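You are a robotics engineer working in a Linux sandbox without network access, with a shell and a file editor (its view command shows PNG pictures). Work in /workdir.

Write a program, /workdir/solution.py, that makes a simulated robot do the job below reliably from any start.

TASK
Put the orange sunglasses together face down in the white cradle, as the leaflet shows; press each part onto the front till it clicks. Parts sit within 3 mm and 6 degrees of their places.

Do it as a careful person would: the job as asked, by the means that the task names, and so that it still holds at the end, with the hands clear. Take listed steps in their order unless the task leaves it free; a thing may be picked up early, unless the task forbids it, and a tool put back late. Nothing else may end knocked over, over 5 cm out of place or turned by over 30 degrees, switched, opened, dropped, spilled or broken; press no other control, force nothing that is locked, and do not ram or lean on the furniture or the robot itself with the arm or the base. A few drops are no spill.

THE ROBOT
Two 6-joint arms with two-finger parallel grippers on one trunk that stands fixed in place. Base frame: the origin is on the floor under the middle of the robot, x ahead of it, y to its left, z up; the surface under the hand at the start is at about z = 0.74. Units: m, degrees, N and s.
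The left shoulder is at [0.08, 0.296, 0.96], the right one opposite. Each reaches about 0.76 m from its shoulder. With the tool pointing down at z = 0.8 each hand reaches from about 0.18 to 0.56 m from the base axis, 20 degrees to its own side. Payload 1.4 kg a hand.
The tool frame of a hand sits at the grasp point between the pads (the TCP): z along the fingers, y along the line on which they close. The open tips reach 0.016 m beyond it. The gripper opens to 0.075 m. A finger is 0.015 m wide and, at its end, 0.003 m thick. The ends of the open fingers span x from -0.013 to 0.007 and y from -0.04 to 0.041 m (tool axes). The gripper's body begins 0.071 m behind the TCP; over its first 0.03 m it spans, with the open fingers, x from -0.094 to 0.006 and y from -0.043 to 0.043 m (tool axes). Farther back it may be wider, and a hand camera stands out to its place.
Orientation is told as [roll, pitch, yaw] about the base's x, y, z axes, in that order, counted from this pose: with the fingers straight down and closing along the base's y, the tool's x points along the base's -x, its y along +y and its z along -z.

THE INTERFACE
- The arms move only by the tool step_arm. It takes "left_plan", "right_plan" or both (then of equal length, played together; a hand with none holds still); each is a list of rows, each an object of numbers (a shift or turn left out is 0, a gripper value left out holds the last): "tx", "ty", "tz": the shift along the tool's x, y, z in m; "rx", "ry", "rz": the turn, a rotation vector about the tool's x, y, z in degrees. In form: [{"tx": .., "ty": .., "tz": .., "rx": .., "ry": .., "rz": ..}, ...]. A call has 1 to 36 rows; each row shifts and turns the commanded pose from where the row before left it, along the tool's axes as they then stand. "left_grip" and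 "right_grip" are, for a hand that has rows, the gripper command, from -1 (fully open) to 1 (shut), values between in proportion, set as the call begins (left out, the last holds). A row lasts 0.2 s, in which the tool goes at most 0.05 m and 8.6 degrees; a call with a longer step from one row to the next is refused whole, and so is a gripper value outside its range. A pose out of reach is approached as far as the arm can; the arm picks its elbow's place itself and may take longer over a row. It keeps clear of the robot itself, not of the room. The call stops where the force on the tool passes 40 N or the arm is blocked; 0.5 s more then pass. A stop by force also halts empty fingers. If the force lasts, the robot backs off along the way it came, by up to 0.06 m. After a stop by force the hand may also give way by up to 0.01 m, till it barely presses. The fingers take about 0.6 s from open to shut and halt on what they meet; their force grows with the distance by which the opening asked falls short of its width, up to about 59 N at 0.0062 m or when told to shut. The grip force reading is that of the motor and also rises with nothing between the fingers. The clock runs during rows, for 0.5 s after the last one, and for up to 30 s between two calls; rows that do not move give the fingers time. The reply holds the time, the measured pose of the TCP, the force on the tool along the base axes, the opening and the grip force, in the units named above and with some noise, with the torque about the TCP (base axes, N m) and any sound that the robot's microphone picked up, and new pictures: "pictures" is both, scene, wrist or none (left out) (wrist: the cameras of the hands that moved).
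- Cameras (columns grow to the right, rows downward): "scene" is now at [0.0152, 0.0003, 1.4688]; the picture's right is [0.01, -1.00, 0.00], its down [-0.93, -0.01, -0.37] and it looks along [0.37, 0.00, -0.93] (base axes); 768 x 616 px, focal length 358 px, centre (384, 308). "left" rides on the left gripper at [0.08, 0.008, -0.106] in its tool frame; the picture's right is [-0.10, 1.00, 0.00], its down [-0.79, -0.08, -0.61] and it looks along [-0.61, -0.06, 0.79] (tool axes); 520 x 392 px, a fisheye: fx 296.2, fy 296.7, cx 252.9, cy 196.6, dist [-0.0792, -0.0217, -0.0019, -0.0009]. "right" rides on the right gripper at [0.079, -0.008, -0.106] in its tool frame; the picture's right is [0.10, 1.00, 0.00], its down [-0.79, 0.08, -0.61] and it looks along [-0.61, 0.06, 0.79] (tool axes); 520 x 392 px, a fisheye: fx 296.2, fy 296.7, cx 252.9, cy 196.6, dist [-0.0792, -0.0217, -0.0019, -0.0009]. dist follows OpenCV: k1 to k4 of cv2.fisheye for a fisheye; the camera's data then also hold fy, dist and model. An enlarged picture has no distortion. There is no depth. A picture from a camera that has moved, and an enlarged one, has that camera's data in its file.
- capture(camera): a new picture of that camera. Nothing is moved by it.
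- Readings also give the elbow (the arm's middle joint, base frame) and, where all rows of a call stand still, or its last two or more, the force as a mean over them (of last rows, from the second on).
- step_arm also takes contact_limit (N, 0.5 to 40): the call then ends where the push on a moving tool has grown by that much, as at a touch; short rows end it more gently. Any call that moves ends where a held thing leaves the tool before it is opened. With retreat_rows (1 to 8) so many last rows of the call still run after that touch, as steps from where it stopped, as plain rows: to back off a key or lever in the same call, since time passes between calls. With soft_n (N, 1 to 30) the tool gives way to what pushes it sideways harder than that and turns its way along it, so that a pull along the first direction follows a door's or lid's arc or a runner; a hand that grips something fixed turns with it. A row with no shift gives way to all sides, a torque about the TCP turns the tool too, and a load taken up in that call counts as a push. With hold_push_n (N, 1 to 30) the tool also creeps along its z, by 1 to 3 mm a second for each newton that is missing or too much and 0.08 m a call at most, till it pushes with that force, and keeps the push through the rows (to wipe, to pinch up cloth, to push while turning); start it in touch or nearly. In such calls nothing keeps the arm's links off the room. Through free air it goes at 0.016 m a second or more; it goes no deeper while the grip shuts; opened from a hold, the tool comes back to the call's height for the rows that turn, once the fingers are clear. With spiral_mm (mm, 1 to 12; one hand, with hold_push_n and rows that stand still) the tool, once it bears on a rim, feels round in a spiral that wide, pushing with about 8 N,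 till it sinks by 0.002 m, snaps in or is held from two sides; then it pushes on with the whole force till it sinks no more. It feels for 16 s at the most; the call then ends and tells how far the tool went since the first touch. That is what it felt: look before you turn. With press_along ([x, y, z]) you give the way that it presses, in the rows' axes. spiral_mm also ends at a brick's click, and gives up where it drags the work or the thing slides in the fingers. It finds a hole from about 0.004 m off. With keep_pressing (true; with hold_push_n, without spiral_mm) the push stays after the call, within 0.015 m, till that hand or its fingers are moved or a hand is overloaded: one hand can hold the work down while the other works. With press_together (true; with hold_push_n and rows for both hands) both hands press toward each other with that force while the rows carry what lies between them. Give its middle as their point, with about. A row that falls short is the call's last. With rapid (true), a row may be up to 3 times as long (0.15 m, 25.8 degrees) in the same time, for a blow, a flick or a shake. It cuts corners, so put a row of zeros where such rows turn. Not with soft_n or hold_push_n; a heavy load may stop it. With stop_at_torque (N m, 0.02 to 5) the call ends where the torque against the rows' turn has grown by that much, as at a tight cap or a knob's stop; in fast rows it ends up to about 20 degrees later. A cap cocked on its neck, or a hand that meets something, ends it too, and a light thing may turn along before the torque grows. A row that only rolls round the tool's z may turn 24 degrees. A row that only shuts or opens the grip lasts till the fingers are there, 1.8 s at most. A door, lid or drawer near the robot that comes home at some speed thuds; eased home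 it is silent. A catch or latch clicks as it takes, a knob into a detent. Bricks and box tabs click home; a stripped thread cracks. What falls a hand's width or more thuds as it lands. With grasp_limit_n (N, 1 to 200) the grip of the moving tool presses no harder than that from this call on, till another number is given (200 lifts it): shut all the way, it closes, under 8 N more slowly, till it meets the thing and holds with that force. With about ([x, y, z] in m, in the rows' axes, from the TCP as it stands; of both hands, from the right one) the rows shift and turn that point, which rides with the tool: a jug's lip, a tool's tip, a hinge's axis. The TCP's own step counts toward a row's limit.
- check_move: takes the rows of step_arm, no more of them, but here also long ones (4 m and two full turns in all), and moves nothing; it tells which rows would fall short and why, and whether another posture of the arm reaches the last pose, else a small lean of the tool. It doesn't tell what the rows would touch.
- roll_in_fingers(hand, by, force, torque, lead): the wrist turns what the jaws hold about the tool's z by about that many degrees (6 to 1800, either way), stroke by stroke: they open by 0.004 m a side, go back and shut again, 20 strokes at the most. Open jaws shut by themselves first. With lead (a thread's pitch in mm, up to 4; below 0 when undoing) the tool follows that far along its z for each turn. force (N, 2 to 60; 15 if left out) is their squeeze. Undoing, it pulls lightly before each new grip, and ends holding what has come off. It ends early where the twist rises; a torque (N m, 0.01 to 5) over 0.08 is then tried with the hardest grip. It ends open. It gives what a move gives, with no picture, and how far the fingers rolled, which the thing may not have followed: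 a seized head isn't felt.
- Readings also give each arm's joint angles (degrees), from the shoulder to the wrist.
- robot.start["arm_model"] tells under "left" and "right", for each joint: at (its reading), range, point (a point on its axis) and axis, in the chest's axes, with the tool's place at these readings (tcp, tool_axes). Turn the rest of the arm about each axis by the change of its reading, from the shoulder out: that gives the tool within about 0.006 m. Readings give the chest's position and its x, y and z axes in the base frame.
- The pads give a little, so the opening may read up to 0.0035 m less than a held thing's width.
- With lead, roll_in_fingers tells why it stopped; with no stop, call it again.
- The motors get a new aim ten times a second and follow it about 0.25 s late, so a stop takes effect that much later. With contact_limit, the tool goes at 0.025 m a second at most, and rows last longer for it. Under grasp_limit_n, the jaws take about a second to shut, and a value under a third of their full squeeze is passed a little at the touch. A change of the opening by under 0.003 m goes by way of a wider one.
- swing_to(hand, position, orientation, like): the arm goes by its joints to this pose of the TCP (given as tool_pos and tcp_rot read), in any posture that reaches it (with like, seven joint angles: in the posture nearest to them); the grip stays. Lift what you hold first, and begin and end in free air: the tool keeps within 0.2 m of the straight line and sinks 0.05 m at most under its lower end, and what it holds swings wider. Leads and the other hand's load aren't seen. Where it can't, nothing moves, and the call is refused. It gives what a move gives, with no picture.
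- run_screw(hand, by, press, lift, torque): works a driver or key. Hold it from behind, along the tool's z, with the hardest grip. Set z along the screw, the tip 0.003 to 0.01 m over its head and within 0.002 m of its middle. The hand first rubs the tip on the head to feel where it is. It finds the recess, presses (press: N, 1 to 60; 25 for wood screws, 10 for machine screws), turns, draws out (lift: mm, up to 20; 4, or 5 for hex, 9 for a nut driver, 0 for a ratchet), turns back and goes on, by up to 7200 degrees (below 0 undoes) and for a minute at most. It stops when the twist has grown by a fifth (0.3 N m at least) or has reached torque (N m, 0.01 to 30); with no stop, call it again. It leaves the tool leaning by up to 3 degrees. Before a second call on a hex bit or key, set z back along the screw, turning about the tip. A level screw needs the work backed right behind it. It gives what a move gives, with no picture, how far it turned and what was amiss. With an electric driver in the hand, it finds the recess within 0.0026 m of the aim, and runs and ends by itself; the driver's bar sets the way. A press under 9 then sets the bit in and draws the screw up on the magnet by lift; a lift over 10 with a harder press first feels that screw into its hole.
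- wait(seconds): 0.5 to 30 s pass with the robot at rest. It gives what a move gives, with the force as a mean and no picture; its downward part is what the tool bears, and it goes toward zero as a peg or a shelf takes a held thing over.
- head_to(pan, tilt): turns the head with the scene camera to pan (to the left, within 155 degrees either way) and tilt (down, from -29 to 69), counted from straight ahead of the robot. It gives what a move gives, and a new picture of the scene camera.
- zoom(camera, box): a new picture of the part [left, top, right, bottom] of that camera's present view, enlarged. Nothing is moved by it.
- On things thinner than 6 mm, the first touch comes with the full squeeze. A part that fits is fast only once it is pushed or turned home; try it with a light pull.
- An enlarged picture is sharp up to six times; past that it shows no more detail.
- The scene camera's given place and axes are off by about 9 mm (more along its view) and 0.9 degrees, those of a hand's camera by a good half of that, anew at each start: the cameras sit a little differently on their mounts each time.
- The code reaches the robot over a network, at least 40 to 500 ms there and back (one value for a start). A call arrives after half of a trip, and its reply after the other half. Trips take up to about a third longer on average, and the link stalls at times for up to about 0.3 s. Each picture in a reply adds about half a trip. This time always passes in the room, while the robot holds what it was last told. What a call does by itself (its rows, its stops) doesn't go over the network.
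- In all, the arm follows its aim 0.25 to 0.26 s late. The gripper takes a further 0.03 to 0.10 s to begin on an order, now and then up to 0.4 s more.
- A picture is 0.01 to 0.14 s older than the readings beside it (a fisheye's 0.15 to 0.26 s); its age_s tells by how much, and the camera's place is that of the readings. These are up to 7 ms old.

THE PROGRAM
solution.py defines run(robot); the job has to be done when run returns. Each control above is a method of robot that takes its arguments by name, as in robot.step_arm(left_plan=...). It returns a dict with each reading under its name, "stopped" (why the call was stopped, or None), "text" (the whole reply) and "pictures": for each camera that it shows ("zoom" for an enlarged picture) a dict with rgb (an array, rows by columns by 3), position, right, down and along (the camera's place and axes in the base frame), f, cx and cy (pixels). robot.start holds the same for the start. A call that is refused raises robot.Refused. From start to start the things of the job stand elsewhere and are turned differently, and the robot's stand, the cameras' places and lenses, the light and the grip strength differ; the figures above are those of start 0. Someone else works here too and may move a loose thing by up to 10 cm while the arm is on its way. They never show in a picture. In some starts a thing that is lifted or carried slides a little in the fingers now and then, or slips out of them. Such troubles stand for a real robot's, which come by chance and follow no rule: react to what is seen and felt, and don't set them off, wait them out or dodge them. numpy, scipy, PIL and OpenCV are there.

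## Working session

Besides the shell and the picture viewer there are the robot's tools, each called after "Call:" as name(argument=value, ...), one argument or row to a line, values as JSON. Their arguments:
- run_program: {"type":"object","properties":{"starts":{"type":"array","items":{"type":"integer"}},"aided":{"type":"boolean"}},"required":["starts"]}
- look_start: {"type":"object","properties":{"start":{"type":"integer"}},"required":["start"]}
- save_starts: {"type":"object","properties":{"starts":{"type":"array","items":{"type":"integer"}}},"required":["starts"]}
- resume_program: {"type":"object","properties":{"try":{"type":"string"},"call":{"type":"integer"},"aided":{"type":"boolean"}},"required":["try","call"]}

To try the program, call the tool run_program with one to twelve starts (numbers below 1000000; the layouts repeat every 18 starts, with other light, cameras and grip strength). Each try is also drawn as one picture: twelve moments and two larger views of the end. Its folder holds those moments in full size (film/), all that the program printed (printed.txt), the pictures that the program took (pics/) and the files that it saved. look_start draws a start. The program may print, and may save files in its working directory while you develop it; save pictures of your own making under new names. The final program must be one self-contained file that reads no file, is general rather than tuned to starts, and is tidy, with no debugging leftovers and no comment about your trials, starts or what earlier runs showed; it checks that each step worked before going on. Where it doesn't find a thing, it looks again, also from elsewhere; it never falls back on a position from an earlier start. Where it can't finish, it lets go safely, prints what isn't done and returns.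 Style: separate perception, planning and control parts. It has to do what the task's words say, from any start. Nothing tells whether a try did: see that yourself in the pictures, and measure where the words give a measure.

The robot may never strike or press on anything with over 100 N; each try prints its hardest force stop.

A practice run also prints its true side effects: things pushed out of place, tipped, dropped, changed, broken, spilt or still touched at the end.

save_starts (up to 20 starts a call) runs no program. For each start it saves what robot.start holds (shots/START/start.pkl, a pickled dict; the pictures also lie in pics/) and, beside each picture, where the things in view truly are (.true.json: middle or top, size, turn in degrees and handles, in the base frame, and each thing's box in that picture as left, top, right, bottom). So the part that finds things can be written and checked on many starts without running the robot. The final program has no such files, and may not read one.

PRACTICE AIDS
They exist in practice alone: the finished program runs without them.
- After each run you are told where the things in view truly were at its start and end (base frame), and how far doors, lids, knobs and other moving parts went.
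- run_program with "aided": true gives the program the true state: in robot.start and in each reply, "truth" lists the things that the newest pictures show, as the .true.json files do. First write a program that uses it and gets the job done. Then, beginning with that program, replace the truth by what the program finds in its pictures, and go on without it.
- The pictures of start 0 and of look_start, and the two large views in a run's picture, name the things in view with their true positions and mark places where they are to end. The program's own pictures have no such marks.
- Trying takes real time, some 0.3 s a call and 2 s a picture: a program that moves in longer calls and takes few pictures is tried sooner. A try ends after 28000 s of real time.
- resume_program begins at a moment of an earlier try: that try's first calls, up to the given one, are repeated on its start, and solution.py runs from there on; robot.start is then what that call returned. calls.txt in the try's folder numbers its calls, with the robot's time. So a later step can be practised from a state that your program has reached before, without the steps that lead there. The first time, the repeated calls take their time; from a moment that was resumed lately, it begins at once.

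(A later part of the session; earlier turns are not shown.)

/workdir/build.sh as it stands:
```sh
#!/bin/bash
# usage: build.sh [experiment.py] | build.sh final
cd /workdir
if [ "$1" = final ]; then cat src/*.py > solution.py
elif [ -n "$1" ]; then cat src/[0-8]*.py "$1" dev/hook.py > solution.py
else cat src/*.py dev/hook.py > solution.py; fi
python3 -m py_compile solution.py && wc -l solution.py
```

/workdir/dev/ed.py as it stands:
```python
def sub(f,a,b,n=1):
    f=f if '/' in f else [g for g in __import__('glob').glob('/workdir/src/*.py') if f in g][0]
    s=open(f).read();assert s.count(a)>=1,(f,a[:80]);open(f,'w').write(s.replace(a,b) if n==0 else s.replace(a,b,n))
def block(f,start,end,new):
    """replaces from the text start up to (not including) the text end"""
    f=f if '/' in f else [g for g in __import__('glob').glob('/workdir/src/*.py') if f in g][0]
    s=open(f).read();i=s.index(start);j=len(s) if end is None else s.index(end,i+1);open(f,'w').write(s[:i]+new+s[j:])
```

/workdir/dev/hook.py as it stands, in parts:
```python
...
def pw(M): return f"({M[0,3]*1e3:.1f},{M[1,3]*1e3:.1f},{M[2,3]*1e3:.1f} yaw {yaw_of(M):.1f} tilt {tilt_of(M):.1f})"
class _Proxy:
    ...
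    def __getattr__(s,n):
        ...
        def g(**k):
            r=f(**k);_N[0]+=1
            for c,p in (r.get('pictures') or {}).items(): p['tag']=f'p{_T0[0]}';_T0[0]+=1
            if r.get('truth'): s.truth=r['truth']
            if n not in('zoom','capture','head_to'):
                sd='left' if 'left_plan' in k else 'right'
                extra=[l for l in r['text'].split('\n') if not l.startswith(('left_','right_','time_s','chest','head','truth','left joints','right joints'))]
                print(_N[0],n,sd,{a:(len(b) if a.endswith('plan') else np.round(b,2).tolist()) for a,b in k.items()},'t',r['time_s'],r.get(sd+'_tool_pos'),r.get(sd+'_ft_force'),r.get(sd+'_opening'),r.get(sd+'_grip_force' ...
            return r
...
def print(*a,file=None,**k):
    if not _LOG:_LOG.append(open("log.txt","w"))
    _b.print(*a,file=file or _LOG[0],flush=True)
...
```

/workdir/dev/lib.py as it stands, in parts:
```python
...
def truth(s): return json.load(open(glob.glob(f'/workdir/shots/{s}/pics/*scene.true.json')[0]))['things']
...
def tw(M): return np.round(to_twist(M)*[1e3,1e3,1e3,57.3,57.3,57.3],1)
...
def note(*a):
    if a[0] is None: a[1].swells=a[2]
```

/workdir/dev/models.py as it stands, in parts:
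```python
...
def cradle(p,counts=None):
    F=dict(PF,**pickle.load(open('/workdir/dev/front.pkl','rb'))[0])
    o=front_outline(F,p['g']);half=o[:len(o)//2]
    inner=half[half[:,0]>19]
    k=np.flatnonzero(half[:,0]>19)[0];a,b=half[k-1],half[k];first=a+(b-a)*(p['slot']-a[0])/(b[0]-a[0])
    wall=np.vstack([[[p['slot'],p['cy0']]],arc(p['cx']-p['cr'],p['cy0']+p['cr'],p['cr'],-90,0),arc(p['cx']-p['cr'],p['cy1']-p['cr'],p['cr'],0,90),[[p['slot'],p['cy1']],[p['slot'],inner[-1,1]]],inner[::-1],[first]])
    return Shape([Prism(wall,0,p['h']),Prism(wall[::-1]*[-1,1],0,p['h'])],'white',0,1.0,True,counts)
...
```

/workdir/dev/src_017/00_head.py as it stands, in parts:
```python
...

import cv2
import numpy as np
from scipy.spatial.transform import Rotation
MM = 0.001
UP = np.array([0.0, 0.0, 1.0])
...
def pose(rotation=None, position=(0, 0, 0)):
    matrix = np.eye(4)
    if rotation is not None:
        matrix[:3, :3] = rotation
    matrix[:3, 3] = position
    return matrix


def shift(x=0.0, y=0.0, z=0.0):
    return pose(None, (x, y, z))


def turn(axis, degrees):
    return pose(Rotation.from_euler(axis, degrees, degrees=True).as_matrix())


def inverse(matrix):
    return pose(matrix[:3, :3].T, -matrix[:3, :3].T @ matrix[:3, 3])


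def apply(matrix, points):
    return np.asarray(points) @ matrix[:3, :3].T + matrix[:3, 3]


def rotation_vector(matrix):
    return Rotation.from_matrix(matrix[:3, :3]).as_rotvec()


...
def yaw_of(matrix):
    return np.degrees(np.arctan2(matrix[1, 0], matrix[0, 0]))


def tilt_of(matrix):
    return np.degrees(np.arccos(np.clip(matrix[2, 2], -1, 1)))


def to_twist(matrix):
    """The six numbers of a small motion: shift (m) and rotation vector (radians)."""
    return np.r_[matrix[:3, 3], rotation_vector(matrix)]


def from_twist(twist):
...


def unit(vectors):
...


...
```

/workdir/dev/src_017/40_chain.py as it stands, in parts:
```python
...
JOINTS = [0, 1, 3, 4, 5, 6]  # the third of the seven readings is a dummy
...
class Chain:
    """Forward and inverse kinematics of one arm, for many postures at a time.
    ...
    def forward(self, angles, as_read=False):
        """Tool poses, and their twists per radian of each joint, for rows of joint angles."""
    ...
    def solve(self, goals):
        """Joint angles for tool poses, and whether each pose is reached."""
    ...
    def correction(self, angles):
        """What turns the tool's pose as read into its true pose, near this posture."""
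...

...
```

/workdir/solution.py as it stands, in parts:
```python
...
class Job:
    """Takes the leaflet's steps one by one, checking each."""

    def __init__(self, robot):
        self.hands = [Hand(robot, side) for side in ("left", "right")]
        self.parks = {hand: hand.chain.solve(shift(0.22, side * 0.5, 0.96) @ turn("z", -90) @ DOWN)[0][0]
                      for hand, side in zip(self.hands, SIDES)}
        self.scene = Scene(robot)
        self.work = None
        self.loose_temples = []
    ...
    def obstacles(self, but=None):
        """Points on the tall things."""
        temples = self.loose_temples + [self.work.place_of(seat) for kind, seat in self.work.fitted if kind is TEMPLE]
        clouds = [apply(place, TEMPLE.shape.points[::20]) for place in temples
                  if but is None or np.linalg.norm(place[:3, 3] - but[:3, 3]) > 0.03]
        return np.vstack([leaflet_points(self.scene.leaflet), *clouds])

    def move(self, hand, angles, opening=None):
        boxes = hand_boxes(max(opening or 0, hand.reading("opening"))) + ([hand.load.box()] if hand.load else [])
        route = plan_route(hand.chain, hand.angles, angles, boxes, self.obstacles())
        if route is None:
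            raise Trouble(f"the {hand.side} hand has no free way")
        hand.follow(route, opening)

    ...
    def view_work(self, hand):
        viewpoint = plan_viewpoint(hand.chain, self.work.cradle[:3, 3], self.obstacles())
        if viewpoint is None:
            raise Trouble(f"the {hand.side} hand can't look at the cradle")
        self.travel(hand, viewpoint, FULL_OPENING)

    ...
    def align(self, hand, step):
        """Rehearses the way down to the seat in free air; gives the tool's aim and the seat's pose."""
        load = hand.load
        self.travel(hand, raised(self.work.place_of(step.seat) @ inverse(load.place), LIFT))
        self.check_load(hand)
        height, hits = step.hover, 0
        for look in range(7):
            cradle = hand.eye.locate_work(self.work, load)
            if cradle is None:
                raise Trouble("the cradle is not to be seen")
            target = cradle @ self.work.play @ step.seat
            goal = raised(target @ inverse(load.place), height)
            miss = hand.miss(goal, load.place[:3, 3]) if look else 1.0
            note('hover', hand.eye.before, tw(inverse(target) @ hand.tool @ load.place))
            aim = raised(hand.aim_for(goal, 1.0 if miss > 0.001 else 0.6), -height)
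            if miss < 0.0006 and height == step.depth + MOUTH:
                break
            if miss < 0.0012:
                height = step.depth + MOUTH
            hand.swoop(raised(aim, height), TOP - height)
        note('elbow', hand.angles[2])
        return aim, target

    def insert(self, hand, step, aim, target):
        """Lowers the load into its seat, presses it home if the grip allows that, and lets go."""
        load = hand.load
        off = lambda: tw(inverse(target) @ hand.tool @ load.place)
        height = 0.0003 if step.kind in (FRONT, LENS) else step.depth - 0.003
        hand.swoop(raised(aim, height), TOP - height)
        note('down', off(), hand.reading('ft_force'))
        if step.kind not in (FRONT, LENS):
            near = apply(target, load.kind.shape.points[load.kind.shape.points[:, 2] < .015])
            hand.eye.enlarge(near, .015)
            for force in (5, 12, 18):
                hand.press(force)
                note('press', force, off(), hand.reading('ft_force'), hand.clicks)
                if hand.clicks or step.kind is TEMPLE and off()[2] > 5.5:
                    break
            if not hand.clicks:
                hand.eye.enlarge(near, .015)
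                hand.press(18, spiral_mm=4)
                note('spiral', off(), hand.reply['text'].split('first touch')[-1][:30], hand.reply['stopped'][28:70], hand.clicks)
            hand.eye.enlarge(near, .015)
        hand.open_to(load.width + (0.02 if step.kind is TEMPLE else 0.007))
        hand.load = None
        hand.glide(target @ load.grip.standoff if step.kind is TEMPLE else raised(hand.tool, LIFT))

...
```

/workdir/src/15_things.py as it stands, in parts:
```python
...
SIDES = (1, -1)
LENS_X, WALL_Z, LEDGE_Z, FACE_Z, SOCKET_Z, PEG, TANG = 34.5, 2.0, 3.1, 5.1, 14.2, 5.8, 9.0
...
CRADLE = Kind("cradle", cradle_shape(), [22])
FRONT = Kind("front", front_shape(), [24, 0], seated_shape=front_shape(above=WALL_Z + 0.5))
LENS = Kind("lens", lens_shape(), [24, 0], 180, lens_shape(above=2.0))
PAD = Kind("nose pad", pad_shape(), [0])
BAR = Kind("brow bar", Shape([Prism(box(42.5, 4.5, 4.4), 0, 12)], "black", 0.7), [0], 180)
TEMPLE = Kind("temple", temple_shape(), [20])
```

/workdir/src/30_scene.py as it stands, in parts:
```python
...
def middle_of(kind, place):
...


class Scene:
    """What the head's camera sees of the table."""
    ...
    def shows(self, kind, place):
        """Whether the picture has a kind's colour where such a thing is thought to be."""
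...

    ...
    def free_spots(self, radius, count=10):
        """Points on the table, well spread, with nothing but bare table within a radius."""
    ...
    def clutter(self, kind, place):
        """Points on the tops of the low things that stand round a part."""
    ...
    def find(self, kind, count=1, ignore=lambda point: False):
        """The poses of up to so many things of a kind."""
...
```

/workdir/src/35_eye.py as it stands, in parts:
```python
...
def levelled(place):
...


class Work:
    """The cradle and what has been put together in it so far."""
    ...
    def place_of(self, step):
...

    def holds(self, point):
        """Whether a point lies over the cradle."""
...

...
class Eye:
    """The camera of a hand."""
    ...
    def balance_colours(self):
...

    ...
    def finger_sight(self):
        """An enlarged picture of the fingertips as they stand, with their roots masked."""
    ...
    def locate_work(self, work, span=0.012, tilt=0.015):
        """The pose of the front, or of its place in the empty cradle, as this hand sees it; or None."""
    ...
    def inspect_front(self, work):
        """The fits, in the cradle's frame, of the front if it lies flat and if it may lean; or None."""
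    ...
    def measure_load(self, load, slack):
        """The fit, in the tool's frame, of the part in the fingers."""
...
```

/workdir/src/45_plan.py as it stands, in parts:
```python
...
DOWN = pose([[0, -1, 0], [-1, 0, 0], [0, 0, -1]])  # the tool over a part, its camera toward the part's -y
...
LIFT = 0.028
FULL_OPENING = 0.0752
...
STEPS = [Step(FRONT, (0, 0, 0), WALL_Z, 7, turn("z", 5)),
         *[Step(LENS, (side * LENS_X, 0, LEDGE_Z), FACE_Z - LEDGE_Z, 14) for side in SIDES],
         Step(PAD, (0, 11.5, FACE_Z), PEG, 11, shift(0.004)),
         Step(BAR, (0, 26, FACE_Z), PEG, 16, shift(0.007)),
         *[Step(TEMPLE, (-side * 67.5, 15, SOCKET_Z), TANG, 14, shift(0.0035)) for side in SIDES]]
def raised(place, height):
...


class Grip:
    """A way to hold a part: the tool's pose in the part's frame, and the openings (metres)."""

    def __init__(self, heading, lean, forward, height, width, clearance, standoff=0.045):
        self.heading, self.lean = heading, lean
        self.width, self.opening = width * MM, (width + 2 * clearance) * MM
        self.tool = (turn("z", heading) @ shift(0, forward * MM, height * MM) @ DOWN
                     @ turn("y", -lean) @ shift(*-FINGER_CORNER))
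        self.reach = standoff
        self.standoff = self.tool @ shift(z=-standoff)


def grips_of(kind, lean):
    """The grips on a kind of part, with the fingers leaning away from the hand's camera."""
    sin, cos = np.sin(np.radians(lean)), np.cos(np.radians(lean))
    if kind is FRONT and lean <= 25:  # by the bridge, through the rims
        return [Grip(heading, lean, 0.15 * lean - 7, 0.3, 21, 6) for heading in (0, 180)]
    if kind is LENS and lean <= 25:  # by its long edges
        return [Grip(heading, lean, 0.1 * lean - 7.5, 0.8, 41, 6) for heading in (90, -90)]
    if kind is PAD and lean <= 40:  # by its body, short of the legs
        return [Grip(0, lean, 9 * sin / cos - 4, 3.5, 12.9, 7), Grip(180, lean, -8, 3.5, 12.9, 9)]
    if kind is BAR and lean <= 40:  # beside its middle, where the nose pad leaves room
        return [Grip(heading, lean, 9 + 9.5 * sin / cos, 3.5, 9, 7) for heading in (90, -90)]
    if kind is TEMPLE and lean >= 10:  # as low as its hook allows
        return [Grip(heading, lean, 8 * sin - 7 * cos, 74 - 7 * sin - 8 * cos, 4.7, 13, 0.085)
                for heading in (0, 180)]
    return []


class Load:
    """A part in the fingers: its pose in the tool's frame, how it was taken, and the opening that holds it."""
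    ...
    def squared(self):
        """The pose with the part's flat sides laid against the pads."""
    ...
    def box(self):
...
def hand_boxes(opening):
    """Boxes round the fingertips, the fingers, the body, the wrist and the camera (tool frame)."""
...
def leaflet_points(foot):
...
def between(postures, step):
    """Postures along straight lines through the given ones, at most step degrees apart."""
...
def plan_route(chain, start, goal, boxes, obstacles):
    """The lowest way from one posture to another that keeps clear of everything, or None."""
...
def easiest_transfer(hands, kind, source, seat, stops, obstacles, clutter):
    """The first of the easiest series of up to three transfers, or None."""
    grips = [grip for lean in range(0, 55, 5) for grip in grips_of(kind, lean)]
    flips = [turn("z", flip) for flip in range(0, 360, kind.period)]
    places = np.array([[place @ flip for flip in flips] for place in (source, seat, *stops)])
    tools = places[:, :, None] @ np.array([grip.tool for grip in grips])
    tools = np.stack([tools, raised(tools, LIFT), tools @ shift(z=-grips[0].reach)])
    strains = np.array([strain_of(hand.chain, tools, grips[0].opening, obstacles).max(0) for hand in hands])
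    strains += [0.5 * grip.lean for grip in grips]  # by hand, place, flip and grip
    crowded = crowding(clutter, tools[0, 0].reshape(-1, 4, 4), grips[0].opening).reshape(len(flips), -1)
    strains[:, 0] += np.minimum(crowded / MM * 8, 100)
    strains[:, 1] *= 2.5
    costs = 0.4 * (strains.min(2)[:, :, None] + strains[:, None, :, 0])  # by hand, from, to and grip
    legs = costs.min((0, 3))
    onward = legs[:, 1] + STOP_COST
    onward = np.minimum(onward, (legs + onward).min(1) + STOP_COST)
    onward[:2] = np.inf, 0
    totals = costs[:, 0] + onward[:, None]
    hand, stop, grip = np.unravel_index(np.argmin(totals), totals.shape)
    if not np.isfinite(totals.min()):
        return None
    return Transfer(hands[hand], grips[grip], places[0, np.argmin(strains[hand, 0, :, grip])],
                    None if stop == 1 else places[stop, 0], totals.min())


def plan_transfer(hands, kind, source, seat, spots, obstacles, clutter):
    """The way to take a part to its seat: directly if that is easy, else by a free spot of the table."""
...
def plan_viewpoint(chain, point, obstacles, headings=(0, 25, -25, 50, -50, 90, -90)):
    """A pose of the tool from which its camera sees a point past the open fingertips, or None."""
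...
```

```bash
cd /workdir && cat > src/50_hand.py <<'E'

# ======================================================================================
# Control: one arm with its gripper
# ======================================================================================

STILL = {"tz": 0.0}
SWING = np.array([1.4, 0, 0, 0, 1.4, 1.4])  # takes up the play and friction of the joints that a lift leaves alone
TOUCH_LAG = 0.002  # a tool that trails its aim by this much rests on something


class Trouble(Exception):
    """A step did not work out; the job looks again and retries."""


class Link:
    """Passes calls on to the robot, and counts the clicks that it hears."""

    def __init__(self, robot):
        self.robot, self.start, self.clicks = robot, robot.start, 0

    def __getattr__(self, name):
        def call(**arguments):
            try:
                reply = getattr(self.robot, name)(**arguments)
            except self.robot.Refused as refusal:
                raise Trouble(f"{name} was refused: {refusal}") from refusal
            self.clicks += sum(line.startswith("heard") and ("snap" in line or "click" in line)
                               for line in reply["text"].splitlines())
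            return reply

        return call


def row_between(start, end):
    step = inverse(start) @ end
    return dict(zip(("tx", "ty", "tz", "rx", "ry", "rz"),
                    map(float, np.r_[step[:3, 3], np.degrees(rotation_vector(step))])))


def rows_between(start, end, step):
    """Rows along a straight line, each at most step metres long."""
    twist = to_twist(inverse(start) @ end)
    count = int(max(np.linalg.norm(twist[:3]) / step, np.linalg.norm(twist[3:]) / (3 * step))) + 1
    places = [start @ from_twist(twist * part) for part in np.linspace(0, 1, count + 1)]
    return [row_between(a, b) for a, b in zip(places, places[1:])]


class Hand:
    """Moves one tool. Poses are true ones, as far as the chain's errors are known."""

    def __init__(self, robot, side):
        self.robot, self.side = robot, side
        self.chain = Chain(robot.start, side)
        self.reply = robot.start
        self.eye = Eye(robot, self)
        self.load = None
        self.bound_for = None  # after a descent, where the tool would read if nothing held it back

    def reading(self, name):
        return self.reply[f"{self.side}_{name}"]

    @property
    def angles(self):
        return np.array(self.reading("joint angles"))[JOINTS]

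    @property
    def opening(self):
        return self.reading("opening")

    @property
    def read_tool(self):
        rotation = Rotation.from_euler("xyz", self.reading("tcp_rot"), degrees=True).as_matrix()
        return pose(rotation @ np.diag([-1.0, 1.0, -1.0]), self.reading("tool_pos"))

    @property
    def tool(self):
        return self.chain.correction(self.angles) @ self.read_tool

    @property
    def origin(self):
        """The pose, as read, from which the next rows count."""
        return self.read_tool if self.bound_for is None else self.bound_for

    @property
    def lag(self):
        return self.read_tool[2, 3] - self.origin[2, 3]

    def as_read(self, goal):
        return inverse(self.chain.correction(self.chain.solve(goal)[0])) @ goal

    def play(self, rows, opening=None, **options):
        """Runs rows; it is trouble if the robot stops them or the load gets lost."""
        if opening is not None:
            options[f"{self.side}_grip"] = float(np.clip(1 - 2 * opening / FULL_OPENING, -1, 1))
        if any(row is not STILL for row in rows):
            self.bound_for = None
        for first in range(0, len(rows), 36):
            self.reply = self.robot.step_arm(**{f"{self.side}_plan": rows[first:first + 36]}, **options)
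            if self.load and self.opening < self.load.width - 0.003:
                lost, self.load = self.load, None
                raise Trouble(f"the {lost.kind.name} slipped out of the fingers")
            if self.reply["stopped"]:
                raise Trouble(f"the {self.side} hand was stopped: {self.reply['stopped']}")

    def follow(self, route, opening=None):
        """Goes through postures."""
        tools = self.chain.forward(between(route, 3.5), as_read=True)[0]
        rows = [row for a, b in zip(tools, tools[1:]) for row in rows_between(a, b, 0.045)]
        self.play(rows + [STILL] * 2, opening)

    def glide(self, goal, step=0.008):
        """Goes along a straight line."""
        self.play(rows_between(self.origin, self.as_read(goal), step) + [STILL] * 2)

    def swoop(self, aim, run_up, way=UP, step=0.004):
        """Comes in on a pose briskly and from the same side in every joint, so that friction repeats."""
        top = shift(*way * run_up) @ aim
        angles = self.chain.solve(top)[0]
        here, aside = self.chain.forward(np.vstack([angles, angles + SWING]), as_read=True)[0]
        start, top = self.origin, self.as_read(top)
        aside = top @ inverse(here) @ aside
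        out = shift(*way * max(0.0, way @ (top - start)[:3, 3])) @ start
        self.play(rows_between(start, out, 0.012) + rows_between(out, aside, 0.02) + [STILL]
                  + rows_between(aside, top, 0.02) + [STILL]
                  + rows_between(top, self.as_read(aim), step) + [STILL] * 2)

    def aim_for(self, goal, gain):
        """A pose that makes up for that part of the present miss of a goal."""
        return self.tool @ from_twist(gain * to_twist(inverse(self.tool) @ goal))

    def is_at(self, goal, tolerance):
        miss = (self.tool - goal)[:3, 3]
        return np.linalg.norm(miss[:2]) < tolerance and abs(miss[2]) < tolerance

    def settle(self, goal, run_up=0.014, tolerance=0.0015):
        """Comes down on a goal till the readings agree with it."""
        for gain in (1.0, 1.0, 0.7, 0.6):
            self.swoop(self.aim_for(goal, gain), run_up)
            if self.is_at(goal, tolerance):
                break

    def descend(self, distance):
        """Goes on straight down. Whatever holds the tool back is pressed the harder, the farther this goes."""
        start = self.origin
        sent = self.chain.correction(self.angles) @ start
        end = self.as_read(raised(sent, -distance)) @ inverse(self.as_read(sent)) @ start
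        self.play(rows_between(start, end, 0.0025) + [STILL] * 2)
        self.bound_for = end

    def land(self, gap):
        """Goes down till it rests on what is thought to lie so far below; tells whether it does."""
        for distance in (gap + 0.0035, 0.0025, 0.0025, 0.0025):
            self.descend(distance)
            note('land', round(self.lag * 1e3, 1), self.reading('ft_force'))
            if self.lag > TOUCH_LAG:
                return True
        return False

    def press(self, force, done):
        """Presses down harder and harder, till it is done or the force is reached."""
        while not done() and self.reading("ft_force")[2] < force and self.lag < force / 1200:
            self.descend(0.004)
            note('press', round(self.lag * 1e3, 1), self.reading('ft_force'), self.robot.clicks)

    def shut(self, force):
        self.play([STILL] * 8, 0.0, grasp_limit_n=force)

    def open_to(self, opening):
        self.play([STILL] * 4, opening)

    def release(self):
        """Takes the pressure off, lets go of the load and draws back."""
        if self.lag > TOUCH_LAG:
            self.glide(self.tool)
        load, self.load = self.load, None
        self.open_to(load.width + (0.02 if load.kind is TEMPLE else 0.007))
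        self.glide(self.tool @ shift(z=-load.grip.reach) if load.kind is TEMPLE else raised(self.tool, LIFT))
E
cat > src/60_job.py <<'E'

# ======================================================================================
# Control: getting about over the table
# ======================================================================================

class Bench:
    """The hands and the table, with what is known to stand on it."""

    def __init__(self, robot):
        self.hands = [Hand(robot, side) for side in ("left", "right")]
        self.parks = {hand: hand.chain.solve(shift(0.22, side * 0.5, 0.96) @ turn("z", -90) @ DOWN)[0][0]
                      for hand, side in zip(self.hands, SIDES)}
        self.scene = Scene(robot)
        self.work = None
        self.loose_temples = []
        self.busy = None  # the hand that is out over the table

    def obstacles(self, but=None):
        """Points on the tall things."""
        temples = self.loose_temples + [self.work.place_of(step) for step in self.work.done if step.kind is TEMPLE]
        clouds = [apply(place, TEMPLE.shape.points[::20]) for place in temples
                  if but is None or np.linalg.norm(place[:3, 3] - but[:3, 3]) > 0.03]
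        return np.vstack([leaflet_points(self.scene.leaflet), *clouds])

    def move(self, hand, angles, opening=None):
        boxes = hand_boxes(max(opening or 0, hand.opening)) + ([hand.load.box()] if hand.load else [])
        route = plan_route(hand.chain, hand.angles, angles, boxes, self.obstacles())
        if route is None:
            raise Trouble(f"the {hand.side} hand has no free way")
        hand.follow(route, opening)

    def park(self):
        if self.busy:
            self.move(self.busy, self.parks[self.busy])
            self.busy = None

    def travel(self, hand, goal, opening=None):
        if self.busy is not hand:
            self.park()
        self.busy = hand
        self.move(hand, hand.chain.solve(goal)[0][0], opening)

    def view_work(self, hand):
        viewpoint = plan_viewpoint(hand.chain, self.work.cradle[:3, 3], self.obstacles())
        if viewpoint is None:
            raise Trouble(f"the {hand.side} hand can't look at the cradle")
        self.travel(hand, viewpoint, FULL_OPENING)

    def look_round(self, first=0):
        """Clears the view and looks at the table with the head in one pose after another."""
        self.park()
        for pan, tilt in np.roll(HEAD_POSES, -first, 0).tolist():
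            self.scene.look(pan, tilt)
            yield self.scene

    def calibrate(self, hand):
        for openings in ((FULL_OPENING, 0.038, 0.012), (0.06, 0.03, 0.008)):
            sights = []
            for opening in openings:
                hand.open_to(opening)
                sights.append(hand.eye.finger_sight())
            if hand.eye.calibrate(sights):
                return
        raise Trouble(f"the {hand.side} camera doesn't make out its fingers")

    def survey(self):
        """Learns where the fixed and the tall things are, and how the arms and cameras err."""
        for hand in self.hands:
            hand.follow([hand.angles, self.parks[hand]])
            self.calibrate(hand)
        cradles = []
        for scene in self.look_round():
            cradles = cradles or scene.find(CRADLE)
            self.loose_temples = max(self.loose_temples, scene.find(TEMPLE, 2), key=len)
            if cradles and scene.leaflet is not None and len(self.loose_temples) == 2:
                break
        if not cradles or self.scene.leaflet is None:
            raise Trouble("the cradle or the leaflet is not to be seen")
        self.work = Work(cradles[0])
        note('cradle', pw(self.work.cradle))
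        for hand in self.hands[::-1]:
            self.view_work(hand)
            hand.eye.balance_colours()
            seen = [hand.eye.locate_work(self.work, span, tilt) for span, tilt in ((0.05, 0.06), (0.012, 0.03))]
            if seen[-1] is None:
                raise Trouble(f"the {hand.side} camera doesn't find the cradle")
            note('cradle', pw(seen[-1]), np.round(hand.chain.errors * np.r_[[57.3] * 6, 1e3, 1e3], 1))

    def find_loose(self, kind, failures):
        """The pose of the next part of a kind. After a failure it may lie askew in the cradle."""
        def ignore(point):
            fitted = [middle_of(kind, self.work.place_of(step)) for step in self.work.done if step.kind is kind]
            return (any(np.linalg.norm((point - middle)[:2]) < 0.02 for middle in fitted)
                    or self.work.holds(point) and not failures)

        def wanted(kind):
            return sum(step.kind is kind for step in STEPS if step not in self.work.done)

        for scene in self.look_round(failures // 2):
            found = scene.find(kind, wanted(kind), ignore)
            if kind is TEMPLE:
                self.loose_temples = found or self.loose_temples
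            elif not all(scene.shows(TEMPLE, place) for place in self.loose_temples):
                self.loose_temples = scene.find(TEMPLE, wanted(TEMPLE), self.work.holds) or self.loose_temples
                note('temples moved', [pw(place) for place in self.loose_temples])
            note('found', [pw(place) for place in found])
            if found:
                return max(found, key=lambda place: (self.work.holds(place[:3, 3]), place[1, 3]))
        raise Trouble(f"no {kind.name} is to be seen")


# ======================================================================================
# Control: handling one part
# ======================================================================================

GRIP_FORCE, PRESS_FORCE = 40, 24
RUN_UP_TOP, MOUTH = 0.026, 0.0025  # heights over a seat and over its rim
NUDGES = [(0, 0), (0, 0), (0, -0.9), (0, 0.9), (0.9, 0), (-0.9, 0), (0, -1.7), (0, 1.7)]  # millimetres


class Handling:
    """One hand taking one part to its seat."""

    def __init__(self, bench, step, transfer):
        self.bench, self.work, self.step, self.kind = bench, bench.work, step, step.kind
        self.hand, self.grip, self.source = transfer.hand, transfer.grip, transfer.source
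        self.seat = self.work.place_of(step)  # as the hand last saw it

    # ---- taking it up and putting it down

    def locate(self, place, span, yaws=(0,)):
        seen = self.hand.eye.locate(self.kind, raised(levelled(place), self.source[2, 3]), span, yaws)
        if seen is None:
            raise Trouble(f"the {self.kind.name} is not where it was")
        note('seen', tw(inverse(seen @ self.grip.tool) @ self.hand.tool))
        return seen

    def straddle(self):
        """Brings the open fingers round the part; gives its pose."""
        hand, grip, upright = self.hand, self.grip, self.kind is TEMPLE
        self.bench.travel(hand, self.source @ grip.standoff, grip.opening)
        place = self.locate(self.source, 0.025, (0,) if upright else (-8, -4, 0, 4, 8))
        hand.settle(place @ grip.standoff if upright else raised(place @ grip.tool, 0.015))
        place = self.locate(place, 0.006)
        for _ in range(3):
            goal = place @ grip.tool
            hand.swoop(goal, *((grip.reach, -goal[:3, 2], 0.008) if upright else (0.028,)))
            place = self.locate(place, 0.004)
            if hand.is_at(place @ grip.tool, 0.0025 if upright else 0.0016):
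                break
        return place

    def pick(self):
        hand = self.hand
        place = self.straddle()
        hand.shut(GRIP_FORCE)
        if abs(hand.opening + 0.0007 - self.grip.width) > 0.003:
            raise Trouble(f"the fingers missed the {self.kind.name}")
        load = hand.load = Load(self.kind, inverse(hand.tool) @ place, self.grip, place, hand.opening)
        load.place = load.squared()
        self.bench.loose_temples = [other for other in self.bench.loose_temples
                                    if np.linalg.norm(other[:3, 3] - place[:3, 3]) > 0.04 or self.kind is not TEMPLE]
        hand.glide(raised(hand.tool, LIFT))
        self.follow_load((0.002, 0.002, 0.0005, 0.015, 0.015, 0.003 if self.kind is TEMPLE else 0.05), 0.0)

    def follow_load(self, slack=(0.003, 0.003, 0.003, 0.04, 0.04, 0.05), least=0.001):
        """Looks at the part in the fingers, and takes its new pose if it has slid by more than the least."""
        load, eye = self.hand.load, self.hand.eye
        fit = eye.measure_load(load, slack)
        if fit.support < 0.6:
            fit = eye.measure_load(load, (0.006, 0.006, 0.006, 0.2, 0.2, 0.1))
        before, after = (apply(inverse(eye.mount) @ place, self.kind.shape.points) for place in (load.place, fit.place))
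        slid = np.linalg.norm(unit(after) * np.linalg.norm(before, axis=1)[:, None] - before, axis=1).mean()
        note('load', round(fit.support, 2), round(slid * 1e3, 1), load.width, tw(inverse(load.place) @ fit.place), tw(load.grip.tool @ fit.place))
        if fit.support < 0.5:
            raise Trouble(f"the {self.kind.name} doesn't sit in the fingers as it should")
        if slid >= least:
            load.place, load.gauged = fit.place, False

    def set_down(self, place):
        hand = self.hand
        self.bench.travel(hand, raised(place @ inverse(hand.load.place), LIFT))
        hand.settle(raised(place @ inverse(hand.load.place), 0.006 + TANG * MM * (self.kind is TEMPLE)), 0.014, 0.002)
        hand.land(self.hand.tool[2, 3] - (place @ inverse(hand.load.place))[2, 3])
        hand.release()

    # ---- putting it in

    def look(self):
        """Sees the seat anew; gives the pose of the load in its frame."""
        front = self.hand.eye.locate_work(self.work)
        if front is None:
            raise Trouble("the cradle is not to be seen")
        self.seat = front @ self.step.seat
        lies = inverse(self.seat) @ self.hand.tool @ self.hand.load.place
        note('look', tw(lies), *self.hand.eye.swells, tw(self.work.play)[[0, 1, 5]])
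        return lies

    def hover(self, offset, gap, tolerance, rehearsed):
        """Brings the load to hang a gap over the rim, moved by an offset from its seat; gives its height."""
        hand, step = self.hand, self.step
        arm = 0.7 * self.kind.shape.points[:, 0].max()
        height = step.depth + gap if rehearsed else max(step.hover, step.depth + gap)
        aim = self.seat @ offset @ inverse(hand.load.place)
        for looks in range(8):
            hand.swoop(raised(aim, height), RUN_UP_TOP - height)
            lies = self.look()
            off = inverse(offset) @ lies
            miss = np.linalg.norm(apply(off, [[-arm, 0, 0], [arm, 0, 0]])[:, :2] - [[-arm, 0], [arm, 0]], axis=1).max()
            low = height < step.depth + gap + 0.0015
            if low and miss < tolerance * (1 + looks / 5) and abs(lies[2, 3] - height) < gap:
                break
            goal = raised(self.seat @ offset @ inverse(hand.load.place), height)
            aim = raised(hand.aim_for(goal, 1.0 if miss > 0.0012 else 0.65), -height)
            if miss < 0.002:
                height = step.depth + gap
        return lies[2, 3]

    def gauge(self):
        """Stands the load on the rim beside its seat.

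        A picture tells badly how far away a small thing is, which would put it off sideways as much as in
        height. On the rim its height is known, so its pose can be set right along the camera's ray.
        """
        hand, load, step = self.hand, self.hand.load, self.step
        height = self.hover(step.beside, 0.0045, 0.0015, False)
        if not hand.land(height - step.depth):
            raise Trouble(f"the {self.kind.name} touches nothing")
        error = np.clip(step.depth - self.look()[2, 3], -0.006, 0.006)
        ray = unit(load.place[:3, 3] - hand.eye.mount[:3, 3])
        load.place = shift(*ray * error / (UP @ hand.tool[:3, :3] @ ray)) @ load.place
        load.gauged = True
        note('gauged', round(error * 1e3, 1))

    def clicked(self):
        return self.hand.robot.clicks > 0

    def insert(self):
        """Lowers the load into its seat, presses it home if the grip allows that, and lets go."""
        hand, step = self.hand, self.step
        self.bench.travel(hand, raised(self.seat @ inverse(hand.load.place), LIFT))
        hand.robot.clicks = 0
        for tries, nudge in enumerate(NUDGES):
            self.follow_load()
            if not tries:
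                self.look()
            if step.beside is not None and not hand.load.gauged:
                self.gauge()
            height = self.hover(shift(*np.array(nudge) * MM), MOUTH, 0.0005, hand.load.gauged or tries > 0)
            hand.descend(height + 0.001)
            note('down', round(hand.lag * 1e3, 1), hand.reading('ft_force'), 'clicks', hand.robot.clicks, 'elbow', hand.angles[2])
            if self.kind is LENS or self.has_sunk():
                break
            hand.glide(raised(hand.tool, 0.02))
        else:
            raise Trouble(f"the {self.kind.name} doesn't go in")
        if self.kind not in (FRONT, LENS):
            hand.press(PRESS_FORCE, self.clicked)
            self.look()
        hand.release()

    def has_sunk(self):
        if self.clicked():
            return True
        bottom = self.kind.shape.points[:, :2] @ np.eye(3)[:2]
        return apply(self.look(), bottom)[:, 2].max() < max(0.65 * self.step.depth, self.step.depth - 0.0025)

    def press_home(self):
        """Presses on the middle of the part with the shut fingertips."""
        hand = self.hand
        top = self.kind.shape.points[:, 2].max() / MM + 0.6
        touch = self.seat @ Grip(self.grip.heading, self.grip.lean, -5, top, 0, 0).tool
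        hand.open_to(0.0)
        hand.settle(raised(touch, 0.007))
        hand.descend(hand.tool[2, 3] - touch[2, 3] + 0.002)
        note('finger', round(hand.lag * 1e3, 1), hand.reading('ft_force'), hand.robot.clicks)
        hand.press(PRESS_FORCE, self.clicked)
        hand.glide(raised(hand.tool, LIFT))

    def check_front(self, strict):
        """Makes sure that the front lies within the walls of the cradle."""
        self.bench.view_work(self.hand)
        fits = self.hand.eye.inspect_front(self.work)
        if fits is None:
            raise Trouble("the cradle is not to be seen")
        flat, leaning = fits
        note('front', round(flat.support, 2), tw(flat.place), round(leaning.support, 2), tw(leaning.place))
        off, lean = np.abs(flat.place[:2, 3]).max(), tilt_of(leaning.place)
        if off > (0.0014 if strict else 0.0025) or lean > (3.5 if strict else 5) or flat.support < (0.72 if strict else 0.5):
            raise Trouble("the front lies on the cradle's wall")
        self.work.play = levelled(flat.place)


# ======================================================================================
# Control: the job
# ======================================================================================

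MOST_FAILURES, MOST_STOPS = 5, 3


class Job:
    """Takes the leaflet's steps one by one, checking each."""

    def __init__(self, robot):
        self.bench = Bench(Link(robot))

    def plan(self, step, failures, may_stop):
        bench, kind = self.bench, step.kind
        source = bench.find_loose(kind, failures)
        spots = bench.scene.free_spots(0.03 + np.abs(kind.shape.points[:, :2]).max()) if may_stop else []
        transfer = plan_transfer(bench.hands, kind, source, bench.work.place_of(step), spots,
                                 bench.obstacles(source), bench.scene.clutter(kind, source))
        if transfer is None:
            raise Trouble(f"the {kind.name} is out of reach")
        note('==', step.name, transfer.hand.side, 'lean', transfer.grip.lean, 'heading', transfer.grip.heading, 'cost', round(transfer.cost), transfer.stop is not None and pw(transfer.stop))
        return transfer

    def recover(self, handling):
        """Puts back what is still held, or else draws the open fingers out of the way."""
        hand = handling.hand
        hand.play([STILL] * 2)
        if hand.load:
            hand.glide(raised(hand.tool, LIFT))
            handling.set_down(hand.load.source)
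        else:
            hand.open_to(max(hand.opening, handling.grip.opening))
            hand.glide(hand.tool @ shift(z=-handling.grip.reach))

    def carry_out(self, step):
        failures = stops = 0
        while True:
            handling = None
            try:
                transfer = self.plan(step, failures, stops < MOST_STOPS + failures)
                handling = Handling(self.bench, step, transfer)
                handling.pick()
                if transfer.stop is not None:
                    handling.set_down(transfer.stop)
                    stops += 1
                    continue
                handling.insert()
                if step.kind is FRONT:
                    return handling.check_front(strict=failures < 2)
                if step.kind is not TEMPLE and not handling.clicked():
                    handling.press_home()
                if not handling.clicked():
                    raise Trouble(f"the {step.name} didn't click")
                return
            except Trouble as trouble:
                note('TROUBLE', trouble)
                failures += 1
                if handling:
                    with suppress(Trouble):
                        self.recover(handling)
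                if failures == MOST_FAILURES:
                    raise

    def do(self):
        undone = list(STEPS)
        try:
            self.bench.survey()
            for step in STEPS:
                self.carry_out(step)
                self.bench.work.done.append(undone.pop(0))
        except Trouble as trouble:
            print(f"Stopped, as {trouble}. Not fitted: {', '.join(step.name for step in undone)}.")
        with suppress(Trouble):
            self.bench.park()


def run(robot):
    Job(robot).do()
E
cat > /tmp/e3.py <<'E'
exec(open('dev/ed.py').read())
sub('00_head','import cv2\n','from contextlib import suppress\n\nimport cv2\n')
E
python3 /tmp/e3.py; ./build.sh
cat > dev/t8.py <<'E'
exec(open('/workdir/dev/lib.py').read())
import time
CR=pickle.load(open('/workdir/dev/cradles.pkl','rb'))
class H: pass
for s in range(18):
    st=start(s);hands=[]
    for side in ('left','right'):
        h=H();h.side=side;h.chain=Chain(st,side);hands.append(h)
    class R:
        def head_to(self,**k): return st
    S=Scene(R());S.look(0,0)
    T=truth(s);cr=flat((*CR[s][:2,3],.762),yaw_of(CR[s]))
    def P(t):
        k={'frame front':FRONT,'sun lens':LENS,'nose pad':PAD,'brow bar':BAR,'temple arm':TEMPLE}[t['name']]
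        z=t['foot_top_z'][0]+(0.009 if k is TEMPLE else 0)
        return k,flat((*t['centre'][:2],z),t['yaw'])@shift(*-k.shape.middle[:2])
    parts=[P(t) for t in T if t['name'] in('frame front','sun lens','nose pad','brow bar','temple arm')]
    out=f'{s:2d} lf={S.leaflet is not None}'
    temples=[p for k,p in parts if k is TEMPLE];done=[]
    for step in STEPS:
        c=sorted([p for k,p in parts if k is step.kind and not any(p is d for d in done)],key=lambda p:-p[1,3])
        if not c: out+=' |'+step.kind.name[:3]+' unseen';continue
        src=c[0];done.append(src)
        obs=[apply(p,TEMPLE.shape.points[::20]) for p in temples if not any(p is d for d in done)]
        if step is STEPS[-1]: obs.append(apply(cr@STEPS[-2].seat,TEMPLE.shape.points[::20]))
        if S.leaflet is not None: obs.append(leaflet_points(S.leaflet))
        obs=np.vstack(obs) if obs else np.zeros((0,3))
        spots=S.free_spots(0.03+np.abs(step.kind.shape.points[:,:2]).max())
        out+=' |'+step.kind.name[:1]
        for leg in range(3):
            t0=time.time();tr=plan_transfer(hands,step.kind,src,cr@step.seat,spots,obs,S.clutter(step.kind,src) if leg==0 else np.zeros((0,3)))
            if tr is None: out+=f' NONE({len(spots)})';break
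            out+=f' {tr.hand.side[0]}{tr.grip.lean}c{tr.cost:.0f}'+(f'[{time.time()-t0:.0f}s]' if time.time()-t0>1.5 else '')
            if tr.stop is None: out+=f"e{tr.hand.chain.solve(cr@step.seat@tr.grip.tool)[0][0,2]:.0f}";break
            src=tr.stop;out+=' >'
    print(out,flush=True)
E
python3 dev/t8.py
```

```text
1768 solution.py
 0 lf=True |f l5c4e62 |l l10c7e62 |l l0c0e69 |n r0c25[3s] > l10c7e65 |b l20c19e67 |t r50c35e64 |t r20c14e65
 1 lf=False |f l0c0e73 |l l5c4e64 |l l0c0e82 |n r0c18[2s] > l0c0e68 |b r0c0e83 |t r40c28e106 |t r10c7e105
 2 lf=False |f l10c10e56 |l l20c14e60 |l l5c4e60 |n r15c10e64 |b r20c16e59 |t r40c28e74 |t r15c10e74
 3 lf=True |f l5c5e72 |l l0c1e62 |l l0c0e79 |n l10c26[3s] > l5c4e65 |b l0c4e80 |t r50c59e37 |t r30c21e67
 4 lf=False |f l0c0e86 |l l0c0e84 |l l0c0e98 |n r30c21e64 |b NONE(10) |t l45c35e137 |t r20c14e67
 5 lf=True |f l0c0e77 |l l0c0e71 |l l0c0e89 |n l0c18[3s] > l0c0e71 |b r25c18e64 |t r40c29e61 |t r15c10e72
 6 lf=True |f l10c9e102 |l l0c0e89 |l l0c0e110 |n r20c26[3s] > l0c0e83 |b NONE(10) |t l40c28e133 |t r25c18e62
 7 lf=True |f l20c17e72 |l l25c18e62 |l l0c4e70 |n r35c27[4s]e59 |b l30c24[3s]e57 |t r50c44e49 |t r30c21e66
 8 lf=False |f l0c0e90 |l l0c0e83 |l l0c0e99 |n l5c5e91 |b r15c10e63 |t r35c24e63 |t r10c7e79
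 9 lf=False |f l0c0e91 |l l0c0e83 |l l0c0e100 |n l0c0e86 |b l0c3e81 |t l40c28e134 |t r10c7e83
10 lf=True |f l20c16e58 |l l25c28[2s]e46 |l l20c14e60 |n r0c36[3s] > l25c18e61 |b r40c32[3s]e55 |t r45c32e64 |t r30c21e78
11 lf=True |f l5c4e81 |l l0c0e70 |l l0c0e86 |n l15c24[3s] > l0c0e66 |b l0c0e65 |t l35c25e118 |t r20c15e64
12 lf=False |f l0c0e89 |l l0c0e81 |l l0c0e98 |n l0c0e84 |b r10c7e61 |t r35c24e69 |t r10c7e83
13 lf=True |f l15c11e60 |l l25c18e62 |l l10c7e61 |n l20c14e63 |b r40c57[3s] > l30c22e60 |t r40c28e64 |t r15c14e62
14 lf=True |f l0c0e92 |l l0c0e93 |l l0c0e112 |n l0c0e86 |b l5c4e101 |t l35c24e130 |t r30c21e65
15 lf=True |f l5c6e82 |l l0c0e69 |l l0c0e87 |n r15c10e61 |b l0c0e65 |t r40c28e63 |t r15c10e75
16 lf=False |f l0c0e83 |l l5c4e84 |l l0c0e94 |n l0c18[2s] > l0c0e77 |b l0c1e75 |t r50c35e61 |t r15c12e66
17 lf=False |f l0c0e98 |l l0c0e94 |l l0c0e108 |n r15c11e60 |b r20c16e60 |t l40c28e139 |t r10c8e70
```

```bash
cd /workdir && cat > dev/t9.py <<'E'
exec(open('/workdir/dev/lib.py').read())
for s in (4,6,7,10,13,0,2):
    st=start(s);T=truth(s);t=[t for t in T if t['name']=='brow bar'][0];src=flat((*t['centre'][:2],.74),t['yaw'])
    print(s,t['centre'],t['yaw'])
    for side in('left','right'):
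        ch=Chain(st,side)
        for head in (90,-90):
            o=f'  {side} {head}:'
            for lean in (-20,-10,0,10,20,30,40):
                best=None
                for fw in (-30,-12,12,30):
                    g=Grip(head,lean,fw,3.5,9,7);a,ok=ch.solve([src@g.tool,raised(src@g.tool,LIFT),src@g.standoff])
                    if ok.all() and (best is None or a[:,2].min()>best[1][2]): best=(fw,a[np.argmin(a[:,2])])
                o+=f' {lean}:'+('-' if best is None else f'{best[0]}/e{best[1][2]:.0f}')
            print(o,np.round(a[0]))
E
python3 dev/t9.py
```

```text
4 [0.547, 0.054, 0.746] 73.0
  left 90: -20:- -10:- 0:- 10:- 20:- 30:- 40:- [ 22.  83.  22.  72.  50. -84.]
  left -90: -20:- -10:- 0:- 10:- 20:- 30:- 40:- [ 32. 101.  22.  85. 128. 109.]
  right 90: -20:- -10:- 0:- 10:- 20:- 30:- 40:- [ 37. 115.  22.  85. 110. 115.]
  right -90: -20:- -10:- 0:- 10:- 20:- 30:-30/e45 40:-30/e66 [ 33.  76.  38.  33.  66. -33.]
6 [0.488, 0.063, 0.746] -127.0
  left 90: -20:-30/e40 -10:-30/e51 0:-30/e57 10:-30/e60 20:-12/e61 30:30/e63 40:30/e63 [ 35.  61.  66.  51. 130.  87.]
  left -90: -20:-30/e63 -10:-30/e63 0:12/e61 10:30/e60 20:30/e56 30:30/e49 40:- [  24.   70.   48.   73.   51. -107.]
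  right 90: -20:- -10:- 0:- 10:- 20:-30/e58 30:-30/e79 40:-30/e95 [ 39.  59.  74.   8.  81. -11.]
  right -90: -20:- -10:- 0:- 10:- 20:- 30:- 40:- [ 40. 112.  22.  85.  98. 115.]
7 [0.419, -0.011, 0.746] 122.0
  left 90: -20:- -10:- 0:-30/e55 10:-30/e78 20:-30/e94 30:-30/e108 40:-30/e120 [ 39.  44. 104.  -7.  78. -15.]
  left -90: -20:- -10:- 0:- 10:- 20:- 30:- 40:- [ 43. 100.  22.  85. 106. 115.]
  right 90: -20:-30/e75 -10:-30/e75 0:12/e74 10:30/e74 20:30/e71 30:30/e67 40:30/e59 [ 45.  61.  66.  63. 129. 106.]
  right -90: -20:-30/e61 -10:-30/e68 0:-30/e72 10:-30/e74 20:12/e74 30:30/e75 40:30/e74 [ 33.  55.  78.  47.  50. -89.]
10 [0.383, -0.209, 0.746] -134.0
  left 90: -20:- -10:- 0:- 10:- 20:- 30:- 40:- [ 62. 113.  22.  85. 128. 113.]
  left -90: -20:- -10:- 0:- 10:- 20:- 30:- 40:- [ 53. 100.  22.  85.  51. -78.]
  right 90: -20:-30/e82 -10:-30/e97 0:-30/e110 10:-30/e122 20:-30/e132 30:-30/e141 40:-30/e149 [ 11.  25. 140. -20.  68. -28.]
  right -90: -20:- -10:- 0:- 10:- 20:- 30:- 40:- [ 18.  48.  93.  75. 108. 115.]
13 [0.661, -0.301, 0.746] 27.0
  left 90: -20:- -10:- 0:- 10:- 20:- 30:- 40:- [  42.  115.   22.   85.   65. -115.]
  left -90: -20:- -10:- 0:- 10:- 20:- 30:- 40:- [ 48. 115.  22.  85. 120.  77.]
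  right 90: -20:- -10:- 0:- 10:- 20:- 30:- 40:- [  0. 115.  22.  85. 105. 115.]
  right -90: -20:- -10:- 0:- 10:- 20:- 30:-30/e54 40:-30/e74 [ -2.  72.  47.  25.  72. -23.]
0 [0.561, 0.12, 0.746] 107.0
  left 90: -20:- -10:- 0:- 10:-30/e39 20:-30/e58 30:-30/e70 40:-30/e80 [ 15.  60.  70.  26.  57. -50.]
  left -90: -20:30/e79 -10:- 0:- 10:- 20:- 30:- 40:- [ 23. 103.  22.  85. 119. 115.]
  right 90: -20:- -10:- 0:- 10:- 20:- 30:- 40:- [ 43. 115.  22.  85. 123. 115.]
  right -90: -20:- -10:- 0:- 10:- 20:- 30:- 40:- [ 36. 109.  22.  85.  53. -66.]
2 [0.466, -0.303, 0.746] -3.0
  left 90: -20:- -10:- 0:- 10:- 20:- 30:- 40:- [  54.  115.   22.   85.   66. -115.]
  left -90: -20:- -10:- 0:- 10:- 20:- 30:- 40:- [ 59. 114.  22.  85. 123.  49.]
  right 90: -20:- -10:- 0:- 10:- 20:- 30:- 40:- [  -1.   65.   60.   85.   82. -115.]
  right -90: -20:- -10:-30/e66 0:-30/e86 10:-30/e102 20:-30/e116 30:-30/e128 40:-30/e140 [ -0.  34. 125. -19.  92.   2.]
```

```bash
cd /workdir && cat > /tmp/e4.py <<'E'
exec(open('dev/ed.py').read())
sub('45_plan','''    """A way to hold a part: the tool's pose in the part's frame, and the openings (metres)."""

    def __init__(self, heading, lean, forward, height, width, clearance, standoff=0.045):
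        self.heading, self.lean = heading, lean
''','''    """A way to hold a part: the tool's pose in the part's frame, and the openings (metres)."""

    def __init__(self, heading, lean, forward, height, width, clearance, standoff=0.045, fits_seat=True):
        self.heading, self.lean, self.fits_seat = heading, lean, fits_seat
''')
sub('45_plan','''    if kind is BAR and lean <= 40:  # beside its middle, where the nose pad leaves room
        return [Grip(heading, lean, 9 + 9.5 * sin / cos, 3.5, 9, 7) for heading in (90, -90)]
''','''    if kind is BAR and lean <= 40:  # beside its middle, where the nose pad leaves room, or by an end to fetch it
        return [Grip(heading, lean, forward, 3.5, 9, 7, fits_seat=forward > 0)
                for heading in (90, -90) for forward in (9 + 9.5 * sin / cos, -26)]
''')
sub('45_plan','    strains[:, 1] *= 2.5\n','    strains[:, 1] = np.where([grip.fits_seat for grip in grips], 2.5 * strains[:, 1], np.inf)\n')
sub('45_plan','range(0, 55, 5) for grip in grips_of(kind, lean)]','range(0, 60, 5) for grip in grips_of(kind, lean)]')
sub('dev/t8.py',"    for step in STEPS:\n","    for step in STEPS:\n        if step.kind in (FRONT,LENS,PAD): continue\n")
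E
python3 /tmp/e4.py; python3 dev/t8.py
```

```text
 0 lf=True |b l20c19e67 |t r50c35e64 |t r20c14e65
 1 lf=False |b r0c0e83 |t r40c28e106 |t r10c7e105
 2 lf=False |b r20c16e59 |t r40c28e74 |t r15c10e74
 3 lf=True |b l0c4e80 |t r55c49e48 |t r30c21e67
 4 lf=False |b NONE(10) |t l45c35e137 |t r20c14e67
 5 lf=True |b r25c18e64 |t r40c29e61 |t r15c10e72
 6 lf=True |b l10c23[7s] > l0c0e101 |t l40c28e133 |t r25c18e62
 7 lf=True |b l30c24[6s]e57 |t r55c40e59 |t r30c21e66
 8 lf=False |b r15c10e63 |t r35c24e63 |t r10c7e79
 9 lf=False |b l0c3e81 |t l40c28e134 |t r10c7e83
10 lf=True |b r40c32[6s]e55 |t r45c32e64 |t r30c21e78
11 lf=True |b l0c0e65 |t l35c25e118 |t r20c15e64
12 lf=False |b r10c7e61 |t r35c24e69 |t r10c7e83
13 lf=True |b r30c53[6s] > l30c22e60 |t r40c28e64 |t r15c14e62
14 lf=True |b l5c4e101 |t l35c24e130 |t r30c21e65
15 lf=True |b l0c0e65 |t r40c28e63 |t r15c10e75
16 lf=False |b l0c1e75 |t r50c35e61 |t r15c12e66
17 lf=False |b r20c16e60 |t l40c28e139 |t r10c8e70
```

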